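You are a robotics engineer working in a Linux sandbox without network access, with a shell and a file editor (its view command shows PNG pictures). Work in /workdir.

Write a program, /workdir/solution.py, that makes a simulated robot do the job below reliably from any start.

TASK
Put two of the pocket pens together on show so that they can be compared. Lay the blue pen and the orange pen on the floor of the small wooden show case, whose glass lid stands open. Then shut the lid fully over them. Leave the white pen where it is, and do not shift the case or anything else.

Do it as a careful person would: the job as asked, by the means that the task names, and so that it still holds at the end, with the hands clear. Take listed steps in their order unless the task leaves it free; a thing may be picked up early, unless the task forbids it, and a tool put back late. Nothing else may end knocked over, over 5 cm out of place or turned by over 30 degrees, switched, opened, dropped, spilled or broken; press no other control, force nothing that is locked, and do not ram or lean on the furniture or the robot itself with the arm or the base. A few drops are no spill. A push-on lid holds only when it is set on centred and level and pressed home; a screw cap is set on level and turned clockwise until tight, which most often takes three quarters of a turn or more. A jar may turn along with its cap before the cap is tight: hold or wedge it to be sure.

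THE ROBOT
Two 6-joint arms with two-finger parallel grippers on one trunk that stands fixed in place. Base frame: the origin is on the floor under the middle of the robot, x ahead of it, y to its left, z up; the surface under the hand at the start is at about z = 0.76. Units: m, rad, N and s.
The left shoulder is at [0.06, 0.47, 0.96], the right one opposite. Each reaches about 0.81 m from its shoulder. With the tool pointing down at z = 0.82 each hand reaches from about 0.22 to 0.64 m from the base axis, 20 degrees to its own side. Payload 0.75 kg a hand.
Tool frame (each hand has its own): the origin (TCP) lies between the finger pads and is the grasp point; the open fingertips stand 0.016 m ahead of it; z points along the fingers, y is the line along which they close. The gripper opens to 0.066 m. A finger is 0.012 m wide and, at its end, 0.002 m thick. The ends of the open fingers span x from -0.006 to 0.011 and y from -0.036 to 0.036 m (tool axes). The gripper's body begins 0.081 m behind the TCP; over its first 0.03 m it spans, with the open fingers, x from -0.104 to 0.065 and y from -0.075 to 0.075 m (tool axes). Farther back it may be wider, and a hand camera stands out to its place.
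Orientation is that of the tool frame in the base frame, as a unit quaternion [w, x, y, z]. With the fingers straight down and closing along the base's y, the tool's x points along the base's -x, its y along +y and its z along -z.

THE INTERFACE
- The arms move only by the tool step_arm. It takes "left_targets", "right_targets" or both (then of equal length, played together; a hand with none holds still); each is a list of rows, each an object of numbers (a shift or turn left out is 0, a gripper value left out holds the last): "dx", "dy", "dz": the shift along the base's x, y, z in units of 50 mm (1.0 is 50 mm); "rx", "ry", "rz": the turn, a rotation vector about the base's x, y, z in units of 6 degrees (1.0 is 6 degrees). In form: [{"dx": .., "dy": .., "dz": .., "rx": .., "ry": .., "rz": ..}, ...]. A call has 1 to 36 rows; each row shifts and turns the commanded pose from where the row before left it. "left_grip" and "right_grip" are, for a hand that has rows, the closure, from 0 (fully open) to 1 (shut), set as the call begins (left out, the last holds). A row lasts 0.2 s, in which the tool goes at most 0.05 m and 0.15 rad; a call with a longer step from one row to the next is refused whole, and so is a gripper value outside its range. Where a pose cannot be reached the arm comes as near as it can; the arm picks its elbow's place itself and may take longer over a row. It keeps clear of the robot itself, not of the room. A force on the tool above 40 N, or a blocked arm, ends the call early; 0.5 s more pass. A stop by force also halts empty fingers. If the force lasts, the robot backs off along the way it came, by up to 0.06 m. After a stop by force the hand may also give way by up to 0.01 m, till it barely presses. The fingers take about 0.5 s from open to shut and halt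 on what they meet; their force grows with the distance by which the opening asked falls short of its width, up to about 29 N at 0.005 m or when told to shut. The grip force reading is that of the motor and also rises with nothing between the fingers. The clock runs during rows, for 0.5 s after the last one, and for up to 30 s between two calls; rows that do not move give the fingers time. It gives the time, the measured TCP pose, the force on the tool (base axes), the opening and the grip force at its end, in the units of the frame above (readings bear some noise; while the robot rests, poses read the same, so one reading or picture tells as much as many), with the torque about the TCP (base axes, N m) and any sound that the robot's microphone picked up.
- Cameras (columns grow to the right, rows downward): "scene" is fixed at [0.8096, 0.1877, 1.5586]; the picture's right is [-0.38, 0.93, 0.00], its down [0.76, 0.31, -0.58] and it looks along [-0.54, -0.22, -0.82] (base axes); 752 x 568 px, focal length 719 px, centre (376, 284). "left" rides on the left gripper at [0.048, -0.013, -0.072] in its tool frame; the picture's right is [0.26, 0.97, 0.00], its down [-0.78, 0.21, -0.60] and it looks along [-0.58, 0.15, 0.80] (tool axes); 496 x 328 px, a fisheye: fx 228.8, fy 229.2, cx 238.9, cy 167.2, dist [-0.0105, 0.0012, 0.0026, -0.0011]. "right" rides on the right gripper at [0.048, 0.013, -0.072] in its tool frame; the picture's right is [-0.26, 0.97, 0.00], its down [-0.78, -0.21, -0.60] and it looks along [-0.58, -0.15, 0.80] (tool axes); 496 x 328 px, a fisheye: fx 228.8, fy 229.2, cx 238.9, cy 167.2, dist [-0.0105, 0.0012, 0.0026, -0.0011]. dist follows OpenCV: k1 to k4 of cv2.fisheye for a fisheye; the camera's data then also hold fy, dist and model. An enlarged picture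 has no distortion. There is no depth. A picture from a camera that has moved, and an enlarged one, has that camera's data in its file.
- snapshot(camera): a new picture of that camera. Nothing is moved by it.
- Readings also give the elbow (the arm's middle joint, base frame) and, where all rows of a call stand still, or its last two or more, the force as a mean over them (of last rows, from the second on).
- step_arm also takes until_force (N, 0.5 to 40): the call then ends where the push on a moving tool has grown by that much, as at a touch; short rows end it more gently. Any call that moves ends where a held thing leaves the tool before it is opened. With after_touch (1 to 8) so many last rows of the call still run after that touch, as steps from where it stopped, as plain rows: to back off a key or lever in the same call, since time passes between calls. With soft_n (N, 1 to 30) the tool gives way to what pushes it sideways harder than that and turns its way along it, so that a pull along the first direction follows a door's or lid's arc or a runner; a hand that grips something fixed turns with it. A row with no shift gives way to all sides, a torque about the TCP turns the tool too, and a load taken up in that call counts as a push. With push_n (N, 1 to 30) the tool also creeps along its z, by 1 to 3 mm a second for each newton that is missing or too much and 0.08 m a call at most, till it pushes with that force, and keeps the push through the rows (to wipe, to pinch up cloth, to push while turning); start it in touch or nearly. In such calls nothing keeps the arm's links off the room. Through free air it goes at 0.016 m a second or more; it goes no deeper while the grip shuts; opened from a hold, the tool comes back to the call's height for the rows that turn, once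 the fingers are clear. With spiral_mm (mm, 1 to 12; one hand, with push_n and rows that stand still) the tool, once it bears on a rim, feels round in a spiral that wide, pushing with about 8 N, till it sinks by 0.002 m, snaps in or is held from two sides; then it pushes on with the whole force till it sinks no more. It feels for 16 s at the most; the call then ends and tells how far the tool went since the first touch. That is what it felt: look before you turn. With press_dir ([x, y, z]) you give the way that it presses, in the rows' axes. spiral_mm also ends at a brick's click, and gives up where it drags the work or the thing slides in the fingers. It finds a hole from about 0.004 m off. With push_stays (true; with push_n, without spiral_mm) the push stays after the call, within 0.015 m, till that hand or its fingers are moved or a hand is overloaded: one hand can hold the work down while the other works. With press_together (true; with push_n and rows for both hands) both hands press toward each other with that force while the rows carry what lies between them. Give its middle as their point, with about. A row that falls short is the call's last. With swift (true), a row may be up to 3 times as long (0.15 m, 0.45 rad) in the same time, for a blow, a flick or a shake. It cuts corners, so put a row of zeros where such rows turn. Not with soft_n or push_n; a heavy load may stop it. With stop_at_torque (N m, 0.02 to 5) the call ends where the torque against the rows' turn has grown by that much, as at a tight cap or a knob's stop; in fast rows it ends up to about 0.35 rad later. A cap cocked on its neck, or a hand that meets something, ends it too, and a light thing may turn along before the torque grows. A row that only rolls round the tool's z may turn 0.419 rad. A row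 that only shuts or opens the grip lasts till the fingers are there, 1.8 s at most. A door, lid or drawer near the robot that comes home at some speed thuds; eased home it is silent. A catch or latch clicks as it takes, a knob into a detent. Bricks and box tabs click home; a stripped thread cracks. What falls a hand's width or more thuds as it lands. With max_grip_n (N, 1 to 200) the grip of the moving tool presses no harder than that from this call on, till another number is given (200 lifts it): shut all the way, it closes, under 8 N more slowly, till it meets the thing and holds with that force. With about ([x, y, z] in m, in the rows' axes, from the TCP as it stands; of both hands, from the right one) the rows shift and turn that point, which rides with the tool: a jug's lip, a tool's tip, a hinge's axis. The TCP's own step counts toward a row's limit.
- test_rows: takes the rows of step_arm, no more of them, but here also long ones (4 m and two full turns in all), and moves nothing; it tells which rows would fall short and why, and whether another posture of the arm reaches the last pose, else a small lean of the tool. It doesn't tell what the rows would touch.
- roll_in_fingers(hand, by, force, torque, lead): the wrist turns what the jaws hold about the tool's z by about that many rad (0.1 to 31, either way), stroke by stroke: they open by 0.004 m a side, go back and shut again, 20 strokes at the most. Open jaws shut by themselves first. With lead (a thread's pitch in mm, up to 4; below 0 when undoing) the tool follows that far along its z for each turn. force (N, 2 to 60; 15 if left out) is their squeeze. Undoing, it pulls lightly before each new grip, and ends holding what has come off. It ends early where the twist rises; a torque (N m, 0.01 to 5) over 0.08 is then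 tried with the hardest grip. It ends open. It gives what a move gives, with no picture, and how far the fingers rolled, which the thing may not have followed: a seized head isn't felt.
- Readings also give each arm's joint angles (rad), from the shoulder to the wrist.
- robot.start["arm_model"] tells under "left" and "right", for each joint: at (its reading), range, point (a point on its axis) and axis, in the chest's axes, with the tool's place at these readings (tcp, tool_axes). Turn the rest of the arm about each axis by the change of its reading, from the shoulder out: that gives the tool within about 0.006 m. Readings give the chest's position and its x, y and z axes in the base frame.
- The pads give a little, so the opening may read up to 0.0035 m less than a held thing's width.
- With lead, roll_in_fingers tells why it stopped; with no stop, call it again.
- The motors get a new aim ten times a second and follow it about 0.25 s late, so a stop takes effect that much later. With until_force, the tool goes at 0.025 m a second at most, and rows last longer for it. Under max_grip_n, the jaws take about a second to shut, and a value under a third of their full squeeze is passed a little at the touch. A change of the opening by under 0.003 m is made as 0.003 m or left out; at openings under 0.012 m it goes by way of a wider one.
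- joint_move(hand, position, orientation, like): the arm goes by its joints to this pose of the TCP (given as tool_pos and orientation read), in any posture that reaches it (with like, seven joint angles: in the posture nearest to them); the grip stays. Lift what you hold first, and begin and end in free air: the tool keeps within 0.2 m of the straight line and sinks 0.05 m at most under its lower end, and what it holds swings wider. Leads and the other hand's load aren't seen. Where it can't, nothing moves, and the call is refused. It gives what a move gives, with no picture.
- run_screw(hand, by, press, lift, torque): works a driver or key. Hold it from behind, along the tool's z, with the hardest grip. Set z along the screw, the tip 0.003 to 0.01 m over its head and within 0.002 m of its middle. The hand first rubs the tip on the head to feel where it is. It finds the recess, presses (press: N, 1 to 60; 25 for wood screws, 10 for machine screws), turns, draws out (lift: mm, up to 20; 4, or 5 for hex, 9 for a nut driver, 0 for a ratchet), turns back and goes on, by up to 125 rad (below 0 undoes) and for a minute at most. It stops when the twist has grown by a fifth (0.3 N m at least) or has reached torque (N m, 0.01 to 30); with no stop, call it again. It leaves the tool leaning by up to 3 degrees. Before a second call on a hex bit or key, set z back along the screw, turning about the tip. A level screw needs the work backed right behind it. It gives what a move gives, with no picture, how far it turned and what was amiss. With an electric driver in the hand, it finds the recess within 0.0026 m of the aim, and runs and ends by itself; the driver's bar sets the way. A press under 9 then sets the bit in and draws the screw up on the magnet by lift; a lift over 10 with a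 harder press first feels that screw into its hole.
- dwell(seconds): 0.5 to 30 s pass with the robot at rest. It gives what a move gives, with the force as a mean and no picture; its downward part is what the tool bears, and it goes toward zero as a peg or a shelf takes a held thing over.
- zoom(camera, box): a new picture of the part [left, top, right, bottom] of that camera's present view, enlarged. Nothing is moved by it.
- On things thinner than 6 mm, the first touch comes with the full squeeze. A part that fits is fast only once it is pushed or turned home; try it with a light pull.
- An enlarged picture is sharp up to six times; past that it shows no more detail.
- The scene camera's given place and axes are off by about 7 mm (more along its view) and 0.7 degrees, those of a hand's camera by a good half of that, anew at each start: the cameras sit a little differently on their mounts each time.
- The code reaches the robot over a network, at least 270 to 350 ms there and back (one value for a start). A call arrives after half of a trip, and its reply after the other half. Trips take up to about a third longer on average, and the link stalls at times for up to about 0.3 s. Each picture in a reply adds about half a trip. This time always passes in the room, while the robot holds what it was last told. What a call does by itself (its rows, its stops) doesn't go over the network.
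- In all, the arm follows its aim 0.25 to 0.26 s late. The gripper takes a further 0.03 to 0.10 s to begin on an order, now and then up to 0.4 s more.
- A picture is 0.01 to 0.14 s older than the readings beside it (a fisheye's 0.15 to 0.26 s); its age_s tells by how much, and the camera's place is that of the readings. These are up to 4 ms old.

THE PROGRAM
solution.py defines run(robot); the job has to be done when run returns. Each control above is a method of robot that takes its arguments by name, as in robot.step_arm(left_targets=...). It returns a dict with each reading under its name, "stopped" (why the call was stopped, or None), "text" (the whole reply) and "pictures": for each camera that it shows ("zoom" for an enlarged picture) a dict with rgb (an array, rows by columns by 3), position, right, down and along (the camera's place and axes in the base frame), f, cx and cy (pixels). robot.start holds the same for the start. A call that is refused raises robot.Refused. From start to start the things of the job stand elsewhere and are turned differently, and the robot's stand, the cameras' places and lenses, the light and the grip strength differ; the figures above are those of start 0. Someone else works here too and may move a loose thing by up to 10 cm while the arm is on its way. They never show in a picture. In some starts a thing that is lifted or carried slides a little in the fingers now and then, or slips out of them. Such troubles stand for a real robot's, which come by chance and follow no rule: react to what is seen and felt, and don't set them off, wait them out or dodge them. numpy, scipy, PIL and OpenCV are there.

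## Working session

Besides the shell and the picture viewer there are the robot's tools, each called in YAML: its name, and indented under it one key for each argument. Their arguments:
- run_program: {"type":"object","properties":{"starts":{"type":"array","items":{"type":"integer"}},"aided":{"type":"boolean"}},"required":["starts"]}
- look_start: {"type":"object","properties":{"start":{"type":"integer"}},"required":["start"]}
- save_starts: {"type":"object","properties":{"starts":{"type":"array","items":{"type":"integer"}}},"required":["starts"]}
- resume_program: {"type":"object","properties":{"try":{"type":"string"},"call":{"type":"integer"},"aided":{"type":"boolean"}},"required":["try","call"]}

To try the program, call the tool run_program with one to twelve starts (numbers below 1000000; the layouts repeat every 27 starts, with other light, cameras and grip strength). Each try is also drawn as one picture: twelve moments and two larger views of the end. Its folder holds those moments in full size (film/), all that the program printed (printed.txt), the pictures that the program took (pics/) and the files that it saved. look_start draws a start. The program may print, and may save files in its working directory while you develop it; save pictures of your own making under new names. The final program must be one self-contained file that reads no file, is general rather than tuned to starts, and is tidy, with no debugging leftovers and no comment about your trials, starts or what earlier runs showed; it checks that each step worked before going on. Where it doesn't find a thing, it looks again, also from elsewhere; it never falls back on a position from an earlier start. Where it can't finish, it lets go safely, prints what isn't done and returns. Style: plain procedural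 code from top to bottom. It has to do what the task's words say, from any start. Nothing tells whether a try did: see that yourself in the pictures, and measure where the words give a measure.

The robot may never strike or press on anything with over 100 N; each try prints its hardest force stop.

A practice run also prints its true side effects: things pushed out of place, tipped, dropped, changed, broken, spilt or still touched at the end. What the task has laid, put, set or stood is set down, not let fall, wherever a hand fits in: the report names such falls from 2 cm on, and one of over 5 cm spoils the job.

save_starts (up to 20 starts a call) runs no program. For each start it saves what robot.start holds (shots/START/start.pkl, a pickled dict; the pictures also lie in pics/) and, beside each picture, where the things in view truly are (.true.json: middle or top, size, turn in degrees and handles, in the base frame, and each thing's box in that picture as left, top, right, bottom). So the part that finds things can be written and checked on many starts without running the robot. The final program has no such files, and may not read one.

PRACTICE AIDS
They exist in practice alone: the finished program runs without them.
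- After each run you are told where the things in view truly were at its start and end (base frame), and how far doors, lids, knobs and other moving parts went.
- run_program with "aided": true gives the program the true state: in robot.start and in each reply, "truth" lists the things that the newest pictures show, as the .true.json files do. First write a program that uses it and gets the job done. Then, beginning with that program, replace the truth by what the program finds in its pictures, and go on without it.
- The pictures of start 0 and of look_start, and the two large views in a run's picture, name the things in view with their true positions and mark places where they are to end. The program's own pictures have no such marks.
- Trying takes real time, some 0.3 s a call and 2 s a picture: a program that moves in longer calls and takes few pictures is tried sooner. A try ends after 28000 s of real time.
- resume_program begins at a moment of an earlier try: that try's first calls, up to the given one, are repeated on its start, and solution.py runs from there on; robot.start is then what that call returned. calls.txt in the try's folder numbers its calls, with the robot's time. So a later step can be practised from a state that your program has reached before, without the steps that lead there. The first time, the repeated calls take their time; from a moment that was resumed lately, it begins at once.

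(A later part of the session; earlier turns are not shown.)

```bash
cd /workdir && ls && cat dev/build.sh && dev/build.sh clean && wc -l solution.py && sed -n 1,420p solution.py
```

```text
dev
pics
runs
shots
solution.py
src
start0
#!/bin/bash
cd /workdir; cat src/a_geometry.py src/b_vision.py src/c_arms.py src/d_task.py > dev/clean.py
if [ "$1" = clean ]; then cp dev/clean.py solution.py; else cat dev/clean.py src/z_debug.py > solution.py; fi
python3 -c "import ast;ast.parse(open('solution.py').read())"; wc -l solution.py
1161 solution.py
1161 solution.py
"""Lay the blue and the orange pen in the show case, then ease its lid shut.

A pose is [x, y, z, heading, lean, roll]: the tool points down with its camera looking along the
heading, leans back from the heading by lean, and is tipped to the side by roll.
The case's frame has its origin on the table under the case's middle and x toward the hinge.
A box is (centre, axes, half sizes).
"""
import cv2
import numpy as np
from scipy.ndimage import map_coordinates
from scipy.spatial.transform import Rotation

DEG = np.pi / 180
UP = np.array([0.0, 0.0, 1.0])
TABLE = 0.76
MOST_STEPS = 16

CASE_HALF = np.array([0.056, 0.0732])
FLOOR_HALF = np.array([0.0477, 0.065])
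FLOOR_Z, RIM_Z = 0.0056, 0.0235
HINGE = np.array([0.057, 0.0, 0.026])
LID_OPEN, LID_LENGTH, LID_BAR, TAB_END = 100 * DEG, 0.1135, 0.011, 0.128
LID_ANGLES = np.array([0, 6, 12, 25, 50, 75, 85, 100]) * DEG

COLOURS = ("blue", "orange")
PEN_HALF = np.array([0.055, 0.006, 0.0055])
BARREL, PLAIN_PART, SLIDER, WHOLE_PEN = (-0.052, 0.040), (-0.036, -0.008), (-0.002, 0.026), (-0.054, 0.052)

SIDE = {"left": 1, "right": -1}
JOINTS = [0, 1, 3, 4, 5, 6]
JOINT_PLAY = np.array([0.0025, 0.0215, 0.005, 0.001, 0.002, 0.001])
REACH, WRIST, SAG = 0.58, 0.2, 0.055
WIDE, PICK_OPENING, RELEASE_OPENING = 0.066, 0.030, 0.021
GRIP_OFFSET, HOVER_HEIGHT, CARRY_HEIGHT = 0.010, 0.026, 0.046
PAD_X, TIP_Z = 0.0028, 0.0165
# A finger's cross-sections: the distance from its tip, its limits in x, and its inner and outer face.
FINGER = [(0, -0.0046, 0.0046, 0, 0.004), (0.01, -0.0085, 0.007, 0.001, 0.008), (0.02, -0.0123, 0.009, 0.0023, 0.012),
          (0.04, -0.02, 0.0131, 0.0046, 0.02), (0.055, -0.027, 0.02, 0.006, 0.03), (0.07, -0.03, 0.022, 0.007, 0.04),
          (0.09, -0.03, 0.022, 0.007, 0.04)]


# ---------------------------------------------------------------- geometry

def rotation(vector):
    return cv2.Rodrigues(np.array(vector, float))[0]


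def rotation_vector(matrix):
    return Rotation.from_matrix(matrix).as_rotvec()


def about_z(angle):
    return rotation([0, 0, angle])


def level(heading):
    return np.array([np.cos(heading), np.sin(heading), 0.0])


def unit(v):
    return v / np.linalg.norm(v, axis=-1, keepdims=True)


def wrap(angle, period=2 * np.pi):
    return (angle + period / 2) % period - period / 2


def grid(*axes):
    return np.stack(np.meshgrid(*axes, indexing="ij"), -1).reshape(-1, len(axes))


def span(half, step):
    return np.linspace(-half, half, 2 * int(round(half / step)) + 1)


def tool_axes(pose):
    return about_z(pose[3]) @ rotation([pose[5], 0, 0]) @ rotation([0, -pose[4], 0]) * [-1, 1, -1]


def raised(pose, height):
    return pose + [0, 0, height, 0, 0, 0]


def box(low, high, origin=np.zeros(3), axes=np.eye(3)):
    low, high = np.array(low), np.array(high)
    return origin + axes @ (low + high) / 2, axes, (high - low) / 2


def box_distance(points, centre, axes, half):
    beyond = np.abs((points - centre) @ axes) - half
    return np.linalg.norm(np.maximum(beyond, 0), axis=-1) + np.minimum(beyond.max(-1), 0)


def lid_axes(angle):
    """Along the lid from its hinge, along the hinge, and out of the lid's top."""
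    c, s = np.cos(angle), np.sin(angle)
    return np.array([[-c, 0, s], [0, -1, 0], [s, 0, c]]).T


def lid_bars(angle):
    a, b, y, w = 0.0018, LID_LENGTH, CASE_HALF[1], LID_BAR
    bars = [(a, a + w, -y, y), (b - w, b, -y, y), (a, b, -y, w - y), (a, b, y - w, y)]
    return [box([a0, y0, 0.0014], [a1, y1, 0.008], HINGE, lid_axes(angle)) for a0, a1, y0, y1 in bars]


def case_walls():
    (x, y), (X, Y) = FLOOR_HALF, CASE_HALF
    walls = [(-X, -x, -Y, Y), (x, X, -Y, Y), (-X, X, -Y, -y), (-X, X, y, Y)]
    return [box([x0, y0, FLOOR_Z], [x1, y1, RIM_Z]) for x0, x1, y0, y1 in walls]


def in_base_frame(case, boxes):
    return [(case["origin"] + case["axes"] @ centre, case["axes"] @ axes, half) for centre, axes, half in boxes]


def finger_sections(opening, side):
    """Points on cross-sections of one finger, from its tip back, in the tool frame."""
    return np.array([grid(PAD_X + np.linspace(x0, x1, 5), side * (opening / 2 + np.linspace(y0, y1, 3)), [TIP_Z - back])
                     for back, x0, x1, y0, y1 in FINGER])


def hand_points(opening):
    """Points on the fingers, their rail, both camera housings and the wrist, in the tool frame."""
    parts = [finger_sections(opening, side).reshape(-1, 3) for side in (-1, 1)]
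    parts.append(grid(span(0.027, 0.018), span(0.075, 0.015), [-0.077, -0.106]))
    parts.append(grid(np.linspace(-0.104, -0.04, 5), span(0.022, 0.015), [-0.088, -0.115, -0.14]))
    parts.append(grid([0.04, 0.064], span(0.025, 0.015), [-0.072, -0.1]))
    parts.append(grid(span(0.035, 0.035), span(0.035, 0.035), [-0.13, -0.16, -0.19, -0.22]))
    return np.vstack(parts)


# ---------------------------------------------------------------- pictures

def camera_pose(picture):
    return np.c_[picture["right"], picture["down"], picture["along"]], np.array(picture["position"])


def pixels(picture, camera, points):
    p = (points - camera[1]) @ camera[0]
    if picture.get("model") == "fisheye":
        radius = np.maximum(np.hypot(p[..., 0], p[..., 1]), 1e-9)
        angle = np.arctan2(radius, p[..., 2])
        scale = angle * np.polyval([*picture["dist"][::-1], 1], np.minimum(angle, 1.4) ** 2) / radius
    else:
        scale = 1 / np.maximum(p[..., 2], 1e-4)
    return np.stack([picture["cx"] + picture["f"] * scale * p[..., 0],
                     picture["cy"] + picture.get("fy", picture["f"]) * scale * p[..., 1]], -1)


def sample(image, uv):
    return map_coordinates(image, [uv[..., 1], uv[..., 0]], order=1, mode="nearest")


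def picture_mask(picture, mount=None, opening=None):
    """1 where the picture shows the room, 0 on its border and, for a hand's camera, on the fingers."""
    rows, columns = picture["rgb"].shape[:2]
    mask = np.ones((rows, columns), np.uint8)
    if mount is not None:
        for side in (-1, 1):
            uv = np.round(pixels(picture, mount, finger_sections(opening, side))).astype(np.int32)
            for near, far in zip(uv, uv[1:]):
                cv2.fillConvexPoly(mask, cv2.convexHull(np.r_[near, far]), 0)
        mask = cv2.erode(mask, np.ones((7, 7), np.uint8))
    if picture.get("model") == "fisheye":
        v, u = np.mgrid[:rows, :columns]
        mask[np.hypot(u - picture["cx"], v - picture["cy"]) > 1.03 * picture["f"]] = 0
    mask[:2] = mask[-2:] = mask[:, :2] = mask[:, -2:] = 0
    return mask.astype(np.float32)


def make_view(picture, camera, mask):
    """A picture with its camera's pose, its mask and its colours as shares of the table's colour."""
    rgb = cv2.GaussianBlur(picture["rgb"].astype(np.float32), (0, 0), 0.6)
    uv = pixels(picture, camera, grid(np.arange(0.28, 0.58, 0.006), span(0.36, 0.006), [TABLE]))
    uv = np.round(uv[sample(mask, uv) > 0.99]).astype(int)
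    colours = rgb[uv[:, 1], uv[:, 0]] if len(uv) > 100 else rgb[mask > 0]
    brightness, warmth = colours.sum(1), colours[:, 0] / (colours[:, 2] + 1)
    colours = colours[(brightness >= 0.6 * np.percentile(brightness, 90)) & (warmth >= np.percentile(warmth, 20))]
    wood = np.percentile(colours, 60, axis=0) if len(colours) else rgb.max((0, 1))
    return dict(picture, camera=camera, mask=mask, shares=(rgb / (wood + 1e-3)).astype(np.float32))


# ---------------------------------------------------------------- fitting a shape's edges to a picture

def hidden(boxes, eye, points):
    """Whether the line of sight through each point meets one of the boxes."""
    met = np.zeros(len(points), bool)
    for centre, axes, half in boxes:
        start, ray = (eye - centre) @ axes, (points - eye) @ axes
        ray[np.abs(ray) < 1e-9] = 1e-9
        a, b = (-half - start) / ray, (half - start) / ray
        met |= np.minimum(a, b).max(1) < np.maximum(a, b).min(1)
    return met


def outline(boxes, eye, others=()):
    """Points along the boxes' long edges that stand against the background, and the way out from each."""
    points, outward = [], []
    for centre, axes, half in boxes:
        e = (eye - centre) @ axes
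        for k, si, sj in grid([0, 1, 2], [-1, 1], [-1, 1]):
            i, j = (k + 1) % 3, (k + 2) % 3
            if half[k] < 0.02 or (si * e[i] > half[i]) == (sj * e[j] > half[j]):
                continue
            along = span(half[k] - 0.005, 0.004)
            p = np.zeros((len(along), 3))
            p[:, k], p[:, i], p[:, j] = along, si * half[i], sj * half[j]
            d = unit(np.cross(np.eye(3)[k], p - e))
            points.append(centre + p @ axes.T)
            outward.append(d * np.sign(d[:, i] * si + d[:, j] * sj)[:, None] @ axes.T)
    points, outward, every = np.vstack(points), np.vstack(outward), [*boxes, *others]
    free = ~hidden(every, eye, points + 0.002 * outward) & ~hidden(every, eye, points + 0.005 * outward)
    return points[free], outward[free]


def case_edges(eye, angle):
    """The case's outline (kind 0) and, under an open lid, the border of its felt (kind 1)."""
    lid = lid_bars(angle)
    p, d = outline([box([*-CASE_HALF, 0], [*CASE_HALF, RIM_Z]), *lid], eye)
    outer = ((p[:, 0] > 0.001 - CASE_HALF[0]) | (p[:, 2] > RIM_Z + 0.001)) & (p[:, 2] > 0.001)
    q, e = outline(case_walls(), eye, lid)
    inner = (np.abs(q[:, :2]) < FLOOR_HALF + 1e-4).all(1) & (angle > 60 * DEG)
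    return np.r_[p[outer], q[inner]], np.r_[d[outer], e[inner]], np.repeat([0, 1], [outer.sum(), inner.sum()])


def case_images(view):
    """For each kind of edge, an image that is dark on the case's wood and bright beside it."""
    shares = np.maximum(view["shares"], 0)
    felt = np.clip(0.65 * np.sqrt(shares[..., 2]) - 1.3 * np.sqrt(shares[..., 0]), -0.5, 0) + 0.5
    return [np.minimum(shares[..., 1:].min(2), 1), felt]


def finger_edges(eye):
    """The outline of the open fingers' ends."""
    points, outward = [], []
    for side in (-1, 1):
        corners = np.array([[0.0131, 0.02, -0.04], [0.0046, 0.004, 0], [0.0046, 0, 0], [-0.0046, 0, 0],
                            [-0.02, 0.0046, -0.04]])
        corners = (corners + [PAD_X, WIDE / 2, TIP_Z]) * [1, side, 1]
        for k, count, end in [(0, 14, 0.06), (2, 5, 0.15), (3, 10, 0.06)]:
            edge = corners[k + 1] - corners[k]
            p = corners[k] + np.linspace(end, 1 - end, count)[:, None] * edge
            d = unit(np.cross(edge, p - eye))
            points.append(p)
            outward.append(d * np.sign(((p - [0, side * (WIDE / 2 + 0.005), -0.01]) * d).sum(1))[:, None])
    return np.vstack(points), np.vstack(outward), np.zeros(sum(map(len, points)), int)


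def sample_kinds(images, kinds, uv):
    values = np.zeros(uv.shape[:-1])
    for k, image in enumerate(images):
        values[kinds == k] = sample(image, uv[kinds == k])
    return values


def edge_contrast(view, images, edges, camera, shifts, depth):
    """The mean contrast across a shape's edges for each shift of the shape."""
    points, outward, kinds = edges
    moved, out = points[:, None] + shifts, depth * outward[:, None]
    a, b = pixels(view, camera, moved + out), pixels(view, camera, moved - out)
    seen = sample(view["mask"], a) * sample(view["mask"], b)
    contrast = np.clip(sample_kinds(images, kinds, a) - sample_kinds(images, kinds, b), -0.3, 0.5)
    return (seen * contrast).sum(0) / (seen.sum(0) + 0.15 * len(points) + 1e-6)


def nearest_edges(view, images, kinds, uv, normals, reach):
    """How far along each normal the picture steps from dark to bright, whether it does, and whether it is in view."""
    steps = span(np.ceil(reach) + 2, 0.5)
    lines = uv[:, None] + steps[:, None] * normals[:, None]
    values, shown = sample_kinds(images, kinds, lines), sample(view["mask"], lines) > 0.99
    rise, steps, i = values[:, 6:] - values[:, :-6], steps[3:-3], np.arange(len(uv))
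    merit = rise * np.exp(-0.25 * (steps / reach) ** 2) * (values[:, :-6] < 0.6) * shown[:, 6:] * shown[:, :-6]
    k = np.clip(merit.argmax(1), 1, len(steps) - 2)
    k = np.clip(k + np.argmax([rise[i, k - 1], rise[i, k], rise[i, k + 1]], 0) - 1, 1, len(steps) - 2)
    a, b, c = rise[i, k - 1], rise[i, k], rise[i, k + 1]
    offsets = steps[k] + 0.5 * np.clip(0.5 * (a - c) / np.minimum(a - 2 * b + c, -1e-6), -1, 1)
    seen = sample(view["mask"], uv - 2 * normals) * sample(view["mask"], uv + 2 * normals) > 0.99
    return offsets, seen & (b > 0.1), seen


def fit_edges(view, images, edges_from, camera, prior, spread, reaches):
    """Move the camera, in the shape's frame, till the shape's edges lie on the picture's.

    Gives the camera, the number of edge points that fit and their share of those in view.
    """
    stiffness = 1 / np.repeat(spread, 3) ** 2
    for reach in reaches:
        points, outward, kinds = edges_from(camera[1])
        uv = pixels(view, camera, points)
        normals = unit(pixels(view, camera, points + 1e-4 * outward) - uv)
        offsets, found, seen = nearest_edges(view, images, kinds, uv, normals, reach)
        slopes = np.stack([((pixels(view, camera, points @ rotation(d[3:]).T + d[:3]) - uv) * normals).sum(1) / 1e-5
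                           for d in 1e-5 * np.eye(6)], 1)
        turn = prior[0] @ camera[0].T
        drift, step = np.r_[prior[1] - turn @ camera[1], rotation_vector(turn)], np.zeros(6)
        for scale in (reach, reach / 2, max(1.2, reach / 3)):
            weighted = slopes.T * found / (1 + ((offsets - slopes @ step) / scale) ** 2) ** 2 / 9
            step = np.linalg.solve(weighted @ slopes + np.diag(stiffness), weighted @ offsets - stiffness * drift)
        back = rotation(-step[3:])
        camera = back @ camera[0], back @ (camera[1] - step[:3])
    fitting = (found & (np.abs(offsets - slopes @ step) < 1.5)).sum()
    return camera, fitting, fitting / max(seen.sum(), 1)


def fit_mount(picture, rgb, mount):
    """A hand camera's true place on the gripper, from the open fingers, and the number of points that fit."""
    brightness = cv2.GaussianBlur(rgb.astype(np.float32).max(2), (0, 0), 0.6)
    images = [np.minimum(brightness / (np.percentile(brightness[:200, 100:400], 70) + 1), 1)]
    view, steps = dict(picture, mask=picture_mask(picture)), span(0.012, 0.0015)
    shifts = grid(steps, steps, steps)
    shift = shifts[edge_contrast(view, images, finger_edges(mount[1]), mount, shifts, 0.0012).argmax()]
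    return fit_edges(view, images, finger_edges, (mount[0], mount[1] - shift), mount, [0.005, 0.004], [5, 4, 3, 3])[:2]


def in_case_frame(case, camera):
    return case["axes"].T @ camera[0], case["axes"].T @ (camera[1] - case["origin"])


def search_case(view, case, half, step, turns):
    """The best match of the case within half of its given place: (contrast, case)."""
    images, shifts, best = case_images(view), grid(span(half[0], step), span(half[1], step), [0]), (-1, case)
    for turn in turns:
        turned = dict(case, axes=about_z(turn) @ case["axes"])
        camera = in_case_frame(turned, view["camera"])
        edges = [part[::2] for part in case_edges(camera[1], case["lid"])]
        contrast = edge_contrast(view, images, edges, camera, shifts, max(0.003, 0.7 * step))
        if contrast.max() > best[0]:
            best = contrast.max(), dict(turned, origin=case["origin"] + turned["axes"] @ shifts[contrast.argmax()])
    return best


def fit_case(view, case, half=0.03):
    """The camera's true pose in the frame of a case that stands near its given place, or None."""
    case = search_case(view, case, (half, half), 0.003, np.array([-4, 0, 4]) * DEG)[1]
    camera = in_case_frame(case, view["camera"])
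    per_metre = view["f"] / np.linalg.norm(camera[1])
    reaches = [max(2.5, r * per_metre) for r in (0.008, 0.008, 0.006, 0.004, 0.003, 0.002, 0.002)]
    camera, fitting, share = fit_edges(view, case_images(view), lambda eye: case_edges(eye, case["lid"]),
                                       camera, camera, [0.012, 0.05], reaches)
    return camera if fitting >= 50 and share >= 0.55 else None


def find_case(view):
    """The open case anywhere on the table before the robot, or None."""
    middle = dict(origin=np.array([0.42, 0.0, TABLE]), axes=np.eye(3), lid=LID_OPEN)
    case = search_case(view, middle, (0.18, 0.26), 0.008, span(32 * DEG, 8 * DEG))[1]
    fitted = fit_case(view, case, 0.012)
    if fitted is None:
        return None
    axes = view["camera"][0] @ fitted[0].T
    eye, sight = view["camera"][1], -axes @ fitted[1]
    return dict(case, origin=eye + sight * (TABLE - eye[2]) / sight[2], axes=about_z(rotation_vector(axes)[2]))


# ---------------------------------------------------------------- finding a pen

def colour_image(view, colour):
    red, green, blue = np.moveaxis(view["shares"], 2, 0)
    if colour == "white":
        return np.clip(np.minimum(blue - 1.08 * red, green - 0.75), 0, 0.2) * 2
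    return np.clip(blue - 1.8 * red if colour == "blue" else red - 1.3 * blue, 0, 0.4)


def search_pen(view, colour, centre, half, case):
    """The level bar of this colour that stands out most within half of the centre: (contrast, place, heading).

    The case's frame is left out, since its wood can look like the orange pen.
    """
    step, border = 0.002, 23
    xs, ys = span(half[0] + border * step, step), span(half[1] + border * step, step)
    places = centre + grid(xs, ys, [0]).reshape(len(xs), len(ys), 3)
    uv = pixels(view, view["camera"], places)
    frame = in_base_frame(case, case_walls() + lid_bars(case["lid"])) if case else []
    on_frame = hidden([(c, axes, size + 0.002) for c, axes, size in frame], view["camera"][1], places.reshape(-1, 3))
    seen = sample(view["mask"], uv)
    tint = sample(colour_image(view, colour), uv) * seen * ~on_frame.reshape(seen.shape)
    dx, dy = np.meshgrid(span(border * step, step), span(border * step, step), indexing="ij")
    inner = np.s_[border:-border, border:-border]
    best = (-1, centre, 0)
    for heading in np.arange(0, 180, 6) * DEG:
        along, across = dx * np.cos(heading) + dy * np.sin(heading), dy * np.cos(heading) - dx * np.sin(heading)
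        means = []
        for middle, width, unseen in [(0, 0.004, 0.25), (-0.014, 0.004, 0.02), (0.014, 0.004, 0.02)]:
            band = ((np.abs(along) < 0.042) & (np.abs(across - middle) < width)).astype(np.float32)
            total, area = (cv2.filter2D(a, -1, band, borderType=cv2.BORDER_CONSTANT) for a in (tint, seen))
            means.append(total / (area + unseen * band.sum()))
        contrast = (means[0] - np.maximum(means[1], means[2]))[inner]
        if contrast.max() > best[0]:
            best = contrast.max(), places[inner].reshape(-1, 3)[contrast.argmax()], heading
    return best


def pen_strip(view, image, centre, heading):
    """The image and the mask on a level strip along a pen, in steps of a millimetre."""
    along, across = span(0.085, 0.001), span(0.013, 0.001)
    places = centre + along[:, None, None] * level(heading) + across[:, None] * level(heading + np.pi / 2)
    uv = pixels(view, view["camera"], places)
    return along, across, sample(image, uv), sample(view["mask"], uv) > 0.99


def centre_line(view, colour, centre, heading):
    """Lay a line that runs roughly along a pen on the middle of its barrel."""
    image = colour_image(view, colour)
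    for _ in range(3):
        along, across, tint, seen = pen_strip(view, image, centre, heading)
        tint = (tint - (tint * seen)[:, [0, -1]].max(1, keepdims=True)) * seen
        on = tint > max(0.03, 0.4 * np.percentile(tint, 93))
        rows = (on.sum(1) >= 4) & seen[:, 5:-5].all(1)
        if rows.sum() < 15:
            break
        middles = (across[on.argmax(1)] + across[::-1][on[:, ::-1].argmax(1)]) / 2
        for _ in range(2):
            slope, offset = np.polyfit(along[rows], middles[rows], 1)
            misfit = np.abs(middles - offset - slope * along)
            rows &= misfit <= max(0.001, np.percentile(misfit[rows], 75))
        centre, heading = centre + offset * level(heading + np.pi / 2), heading + np.arctan(slope)
        centre = centre + along[rows][[0, -1]].mean() * level(heading)
    return centre, heading
```

```bash
cd /workdir && sed -n 420,790p solution.py
```

```text
def match_pen(view, colour, centre, heading, ways, scales):
    """Slide a pen's pattern along a line, either way round and at these scales.

    Glare can whiten a facet, so the barrel is told by its most coloured one, and the tip's end by the slider's detail.
    """
    along, across, tint, seen = pen_strip(view, colour_image(view, colour), centre, heading)
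    shares = np.stack([pen_strip(view, view["shares"][..., k], centre, heading)[2] for k in range(3)], -1)
    on_pen = np.abs(across) < 0.0065
    coloured = np.maximum((tint * seen)[:, on_pen].max(1) - (tint * seen)[:, [0, -1]].max(1), 0)
    coloured = np.minimum(coloured / max(0.05, 0.6 * np.percentile(coloured, 90)), 1)
    shown = np.maximum(seen[:, on_pen].all(1), coloured)
    inner = shares[:, np.abs(across) < 0.0015].mean(1)
    unlike = np.minimum(*[np.linalg.norm(inner - shares[:, edge].mean(1), axis=1) for edge in ([0, 1], [-2, -1])])
    solid = np.minimum(unlike / 0.25, 1)
    change = np.linalg.norm(np.roll(shares, 3, 0) - np.roll(shares, -3, 0), axis=2) * np.roll(seen, 3, 0) * np.roll(seen, -3, 0)
    detail = np.minimum(change[:, on_pen].max(1) / 0.35, 1)
    tries = grid(span(0.035, 0.001), ways, scales)
    at = (along - tries[:, :1]) * tries[:, 1:2] / tries[:, 2:]
    barrel, plain, slider, whole = (np.clip(np.minimum(at - a, b - at) / 0.003 + 0.5, 0, 1)
                                    for a, b in (BARREL, PLAIN_PART, SLIDER, WHOLE_PEN))
    weight = 1 / ((centre + np.outer(along, level(heading)) - view["camera"][1]) ** 2).sum(1)
    weight /= weight[len(along) // 2]
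    misfit = (coloured - barrel) ** 2 @ (weight * shown) + 0.4 * (solid - whole) ** 2 @ (weight * seen.all(1))
    best = (misfit + 0.4 * (plain - slider) @ ((detail - 0.5) * shown) + 30 * (tries[:, 2] - 1) ** 2).argmin()
    shift, way, scale = tries[best]
    return dict(centre=centre + shift * level(heading), heading=heading + np.pi * (way < 0), scale=scale,
                seen=barrel[best] @ shown / barrel[best].sum(), misfit=misfit[best] / max(whole[best] @ (weight * shown), 1))


def find_pen(view, colour, centre, half, case):
    """A pen that lies with its axis at the centre's height: its middle, the heading of its tip and more; or None."""
    contrast, place, heading = search_pen(view, colour, centre + 0.003 * UP, half, case)
    if contrast < 0.06:
        return None
    if colour == "white":
        return dict(centre=place - 0.003 * UP, heading=heading)
    pen = match_pen(view, colour, *centre_line(view, colour, place, heading), [-1, 1], np.arange(0.76, 1.35, 0.02))
    pen.update(centre=pen["centre"] - 0.003 * UP, contrast=contrast,
               likeness=2 * contrast - pen["misfit"] - abs(pen["scale"] - 1) / 2)
    return pen if pen["seen"] > 0.3 else None


# ---------------------------------------------------------------- moving an arm

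def forward(model, joints):
    """The tool's place and axes, and the arm's Jacobian, at these joint angles."""
    axes, origin, hinges, pivots = np.eye(3), model["chest"], [], []
    for j, angle in zip(JOINTS, joints):
        hinge, pivot = unit(np.array(model["axis"][j])), np.array(model["point"][j])
        hinges.append(axes @ hinge)
        pivots.append(axes @ pivot + origin)
        axes = axes @ rotation(hinge * (angle - model["at"][j]))
        origin = pivots[-1] - axes @ pivot
    place = axes @ model["tcp"] + origin
    return place, axes @ np.transpose(model["tool_axes"]), np.c_[np.cross(hinges, place - pivots), hinges].T


def inverse(model, place, axes, joints):
    for _ in range(20):
        now_place, now_axes, jacobian = forward(model, joints)
        error = np.r_[place - now_place, rotation_vector(axes @ now_axes.T)]
        if np.abs(error).max() < 1e-5:
            return joints
        joints = joints + np.clip(np.linalg.solve(jacobian.T @ jacobian + 1e-6 * np.eye(6), jacobian.T @ error), -0.2, 0.2)
    raise RuntimeError("a pose is out of reach")


def aim_for(model, joints):
    """The place and axes to command for these joint angles; the farther out the arm is, the more it sags."""
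    place, axes, jacobian = forward(model, joints)
    return place - SAG * jacobian[2, 1] * UP, axes


def read_tool(job, hand):
    w, x, y, z = job["reply"][hand + "_orientation"]
    return np.array(job["reply"][hand + "_tool_pos"]), Rotation.from_quat([x, y, z, w]).as_matrix()


def read_joints(job, hand):
    return np.array(job["reply"][hand + "_joint angles"])[JOINTS]


def true_tool(job, hand):
    """The tool's place and axes: its reading with the error that the camera has measured taken out."""
    place, axes = read_tool(job, hand)
    return place + job[hand]["shift"], job[hand]["turn"] @ axes


def usable_heading(hand, heading):
    """The heading as an angle round the middle of the wrist's range."""
    middle = -SIDE[hand] * 40 * DEG
    return middle + wrap(heading - middle)


def present_pose(job, hand):
    place, axes = true_tool(job, hand)
    heading, roll, pitch = Rotation.from_matrix(axes * [-1, 1, -1]).as_euler("ZXY")
    return np.r_[place, usable_heading(hand, heading), -pitch, roll]


def distance(a, b):
    """How far two poses are apart, a turn counted as the way that a point 0.2 m out goes."""
    return max(np.linalg.norm((b - a)[:3]), 0.2 * np.linalg.norm((b - a)[3:]))


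def between(poses, step):
    return [pose for a, b in zip(poses, poses[1:]) for pose in np.linspace(a, b, int(distance(a, b) / step) + 2)[1:]]


def send(job, hand, rows, opening=None):
    for first in range(0, len(rows), 36):
        options = {hand + "_targets": [dict(zip(("dx", "dy", "dz", "rx", "ry", "rz"), map(float, row)))
                                       for row in rows[first:first + 36]]}
        if opening is not None:
            options[hand + "_grip"] = 1 - opening / WIDE
        job["reply"] = job["robot"].step_arm(**options)
        if job["reply"]["stopped"]:
            raise RuntimeError(f"the {hand} arm was stopped: {job['reply']['stopped']}")


def set_opening(job, hand, opening):
    if abs(job["reply"][hand + "_opening"] - opening) > 0.002:
        send(job, hand, np.zeros((2, 6)), opening)


def rows_between(a, b):
    row = np.r_[(b[0] - a[0]) / 0.05, rotation_vector(b[1] @ a[1].T) / (6 * DEG)]
    parts = int(max(np.linalg.norm(row[:3]) / 0.95, np.linalg.norm(row[3:]) / 1.4)) + 1
    return [row / parts] * parts


def move(job, hand, poses, speed=0.12, pressing=False):
    """Go through the poses. Friction holds each joint back, so its aim leads by its play, the way it turns."""
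    arm, (place, axes) = job[hand], read_tool(job, hand)
    joints, lead, run, rows = read_joints(job, hand), arm["lead"], np.zeros(6), []
    model_place, model_axes, _ = forward(arm["model"], joints)
    aim = aim_for(arm["model"], joints + lead)
    for pose in between([present_pose(job, hand), *poses], 0.2 * speed):
        goal = inverse(arm["model"], pose[:3] - arm["shift"] - place + model_place,
                       arm["turn"].T @ tool_axes(pose) @ axes.T @ model_axes, joints)
        step, joints = goal - joints, goal
        run = np.where(step * run < 0, step, run + step)
        limit = np.maximum(JOINT_PLAY, lead * np.sign(step))
        lead = np.clip(lead + 8 * step, -limit, limit)
        last, aim = aim, aim_for(arm["model"], joints + lead)
        rows += rows_between(last, aim)
    arm["lead"] = np.zeros(6)
    send(job, hand, rows + [np.zeros(6)])
    over = read_joints(job, hand) - joints
    turning = np.where(np.abs(run + over) > 0.003, np.sign(run + over), np.clip((lead - over) / JOINT_PLAY, -1, 1))
    arm["lead"] = lead - over if pressing else turning * JOINT_PLAY


def settle(job, hand, poses, speed=0.12, tolerance=0.002):
    """Go through the poses and correct the last one by the readings."""
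    move(job, hand, poses, speed)
    for _ in range(3):
        if np.linalg.norm((present_pose(job, hand) - poses[-1])[:3]) <= tolerance:
            break
        move(job, hand, poses[-1:], speed)


def touch_down(job, hand, pose, deepest=0.012):
    """Sink in short steps till the fingertips rest, then stop pressing; gives how far above the pose that is.

    A touch shows as a push beyond the friction of free sinking. One that comes early has to show twice.
    """
    arm, here, friction, touches = job[hand], present_pose(job, hand), 10, 0
    for _ in range(14):
        height = here[2] - pose[2]
        step = np.clip(0.45 * height, 0.003, 0.003 if touches else 0.012)
        aim = raised(pose, height - step) if height > 0.008 else raised(here, -step)
        move(job, hand, [aim], 0.03, pressing=True)
        here, push = present_pose(job, hand), job["reply"][hand + "_contact_force"][2]
        if here[2] - aim[2] < 0.0012 and push < friction + 4:
            friction, touches = max(push, 3.5), 0
        elif push > friction + 2.5:
            touches += 1
        if touches > (here[2] > pose[2] + 0.007) or here[2] < pose[2] - deepest:
            break
    joints, lead, arm["lead"] = read_joints(job, hand), arm["lead"], np.zeros(6)
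    send(job, hand, rows_between(forward(arm["model"], joints + lead), forward(arm["model"], joints)))
    return here[2] - pose[2]


# ---------------------------------------------------------------- keeping clear of things

def pen_box(pen):
    return pen["centre"], about_z(pen["heading"]), PEN_HALF


def pen_line(centre, heading):
    return centre + np.outer(span(0.052, 0.013), level(heading))


def support(job, place):
    """The height of what lies under a place: the case's floor or the table."""
    spot = (place - job["case"]["origin"]) @ job["case"]["axes"]
    return TABLE + FLOOR_Z * (np.abs(spot[:2]) < CASE_HALF).all()


def obstacles(job, hand, without=()):
    """The case, its lid, the pens and the beam that the arms stand on."""
    case = job["case"]
    lid = box([0, -CASE_HALF[1], 0], [TAB_END, CASE_HALF[1], 0.008], HINGE, lid_axes(case["lid"]))
    pens = [pen_box(pen) for colour, pen in job["pens"].items() if colour not in without]
    return in_base_frame(case, [lid, *case_walls()]) + pens + [beam(job, hand)]


def beam(job, hand):
    return box([-0.2, -0.7, 0.805], [0.172, 0.7, 0.87], job[hand]["shift"])


def clearance(poses, points, boxes):
    """The least gap between tool points and boxes over the poses, less a margin that grows away from the tips."""
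    margin = 0.002 + 0.06 * np.linalg.norm(points - TIP_Z * UP, axis=1)
    moved = np.array([pose[:3] + points @ tool_axes(pose).T for pose in poses])
    return min((box_distance(moved, *each) - margin).min() for each in boxes)


def spare_reach(job, hand, poses):
    """How much farther the arm could stretch at the farthest pose; below 0 also past the wrist's range."""
    model, spare = job[hand]["model"], []
    for pose in poses:
        arm = pose[:3] - job[hand]["shift"] - WRIST * tool_axes(pose)[:, 2] - model["chest"] - model["point"][1]
        twist = abs(pose[3] - np.arctan2(arm[1], arm[0]))
        spare.append(min(REACH - np.linalg.norm(arm), 0.2 * (155 * DEG - twist)))
    return min(spare)


def travel(job, hand, goal, load=None, speed=0.12, tolerance=0.003):
    """Go to the goal by the shortest way that is clear: straight, round the lid, or over it."""
    here, case, boxes = present_pose(job, hand), job["case"], obstacles(job, hand)
    points = hand_points(job["reply"][hand + "_opening"])
    points = points if load is None else np.r_[points, load]
    ways = [[goal]]
    for x, y, share in grid([-0.04, 0, 0.06, 0.12, 0.18], span(0.2, 0.04), [0, 0.5, 1]):
        place = case["origin"] + case["axes"] @ [x, y, 0]
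        ways.append([np.r_[place[:2], max(here[2], goal[2]), (here + share * (goal - here))[3:]], goal])
    for height in (0.05, 0.1, 0.15, 0.2) if load is None else ():
        ways.append([raised(pose, max(0, TABLE + height - pose[2])) for pose in (here, goal)] + [goal])
    ways.sort(key=lambda way: sum(map(distance, [here, *way], way)))
    ways.append([raised(pose, max(0, TABLE + 0.21 - pose[2])) for pose in (here, goal)] + [goal])
    at_ends = [clearance([here, goal], points, [each]) for each in boxes]
    for way in ways:
        poses = between([here, *way], 0.012)
        if spare_reach(job, hand, poses) > -0.012 and all(clearance(poses, points, [each]) > min(0.012, gap - 0.002)
                                                          for each, gap in zip(boxes, at_ends)):
            return settle(job, hand, way, speed, tolerance)
    raise RuntimeError(f"there is no clear way for the {hand} hand")


def park(job, hand):
    """Go up and out to the arm's own side, with the fingers open."""
    here, rest = present_pose(job, hand), np.array([0.32, SIDE[hand] * 0.37, TABLE + 0.26, 0, 0, 0])
    if distance(here, rest) > 0.05:
        above = raised(here, max(0, TABLE + 0.21 - here[2]))
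        above[:2] += 0.03 * unit(rest[:2] - here[:2])
        move(job, hand, [above, rest], 0.15)
    set_opening(job, hand, WIDE)


# ---------------------------------------------------------------- looking

def hand_view(job, hand):
    """A new view from the hand's camera. Pictures of the open fingers also refine its place on the gripper."""
    arm, opening = job[hand], job["reply"][hand + "_opening"]
    picture = job["robot"].snapshot(camera=hand)["pictures"][hand]
    if opening > WIDE - 0.001 and arm["mount_points"] < 52:
        arm["brightest"] = np.maximum(arm["brightest"], picture["rgb"])
        mount, fitting = fit_mount(picture, arm["brightest"], arm["given_mount"])
        if fitting > arm["mount_points"]:
            arm.update(mount=mount, mount_points=fitting)
    place, axes = true_tool(job, hand)
    camera = axes @ arm["mount"][0], place + axes @ arm["mount"][1]
    return make_view(picture, camera, picture_mask(picture, arm["mount"], opening))


def scene_view(job):
    picture = job["robot"].snapshot(camera="scene")["pictures"]["scene"]
    return make_view(picture, camera_pose(picture), picture_mask(picture))


def overviews(job):
    """Views of the table: the scene camera's, before and after the arms make way, then the hands' from high up."""
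    yield scene_view(job)
    for hand in SIDE:
        park(job, hand)
    yield scene_view(job)
    for x, y in [(0.33, 0.2), (0.33, 0.03), (0.29, 0.32), (0.42, 0.15)]:
        for hand, side in SIDE.items():
            park(job, other(hand))
            move(job, hand, [np.array([x, side * y, TABLE + 0.23, 0, -5 * DEG, 0])], 0.15)
            yield hand_view(job, hand)


def set_case(job, case):
    job["case"] = case
    job["left"]["calibrated"] = job["right"]["calibrated"] = False


def watch_case(job):
    """Make sure that the case hasn't been moved, if the scene camera can see it past the arm."""
    case, before = find_case(scene_view(job)), job["case"]
    if case and (np.linalg.norm(case["origin"] - before["origin"]) > 0.012
                 or abs(rotation_vector(case["axes"] @ before["axes"].T)[2]) > 3 * DEG):
        set_case(job, case)
        raise RuntimeError("the case has been moved")


def survey(job, colours):
    """Find the case and the pens of these colours, from as many views as it takes to be sure of them."""
    best, job["hand"] = {colour: -0.1 for colour in colours if colour not in job["pens"]}, None
    for view in overviews(job):
        if not job["case"]:
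            set_case(job, find_case(view))
        if not job["case"]:
            continue
        for colour in best:
            pen = find_pen(view, colour, np.array([0.42, 0, TABLE + PEN_HALF[2]]), (0.21, 0.42), job["case"])
            if pen and pen["likeness"] > best[colour]:
                job["pens"][colour], best[colour] = pen, pen["likeness"]
        if min(best.values(), default=1) > 0.14:
            return
    if not job["case"]:
        raise RuntimeError("the open case is nowhere to be seen")
    if colours and not set(colours) & set(job["pens"]):
        raise RuntimeError(f"the {colours[0]} pen is nowhere to be seen")


def other(hand):
    return "left" if hand == "right" else "right"


def case_pose(job, hand, place, lean, roll):
    """The pose at a place in the case's frame that looks along the hinge and is tipped by roll away from the lid."""
    case = job["case"]
    heading = rotation_vector(case["axes"])[2] - SIDE[hand] * 90 * DEG
    return np.r_[case["origin"] + case["axes"] @ place, heading, lean, SIDE[hand] * roll]


def go_over_case(job, hand, back):
    """Take the open hand to where its camera sees the whole case, and give that view."""
    poses = [case_pose(job, hand, [-0.025 - back, SIDE[hand] * (0.04 + back), 0.115 + back], lean, lean)
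             for lean in np.arange(10, 36, 5) * DEG]
    travel(job, hand, max(poses, key=lambda pose: min(spare_reach(job, hand, [pose]), 0.01)), tolerance=0.01)
    set_opening(job, hand, WIDE)
    return hand_view(job, hand)


def calibrate(job, hand, view, half):
    """Measure the error of the tool's reading against the case, which the view shows; False if it doesn't."""
    arm, case = job[hand], job["case"]
    fitted = fit_case(view, case, half)
    if fitted is None:
        return False
    camera = case["axes"] @ fitted[0], case["origin"] + case["axes"] @ fitted[1]
    axes = camera[0] @ arm["mount"][0].T
    read_place, read_axes = read_tool(job, hand)
    arm.update(turn=axes @ read_axes.T, shift=camera[1] - axes @ arm["mount"][1] - read_place, calibrated=True)
    if not job[other(hand)]["calibrated"]:
        job[other(hand)]["shift"] = arm["shift"] * [1, 1, 0]
    view["camera"] = camera
    return True


def lies_on_floor(case, pen):
    line = (pen_line(pen["centre"], pen["heading"]) - case["origin"]) @ case["axes"]
    return (np.abs(line[:, :2]) < FLOOR_HALF + 0.002).all() and abs(pen["scale"] - 1) < 0.07
```

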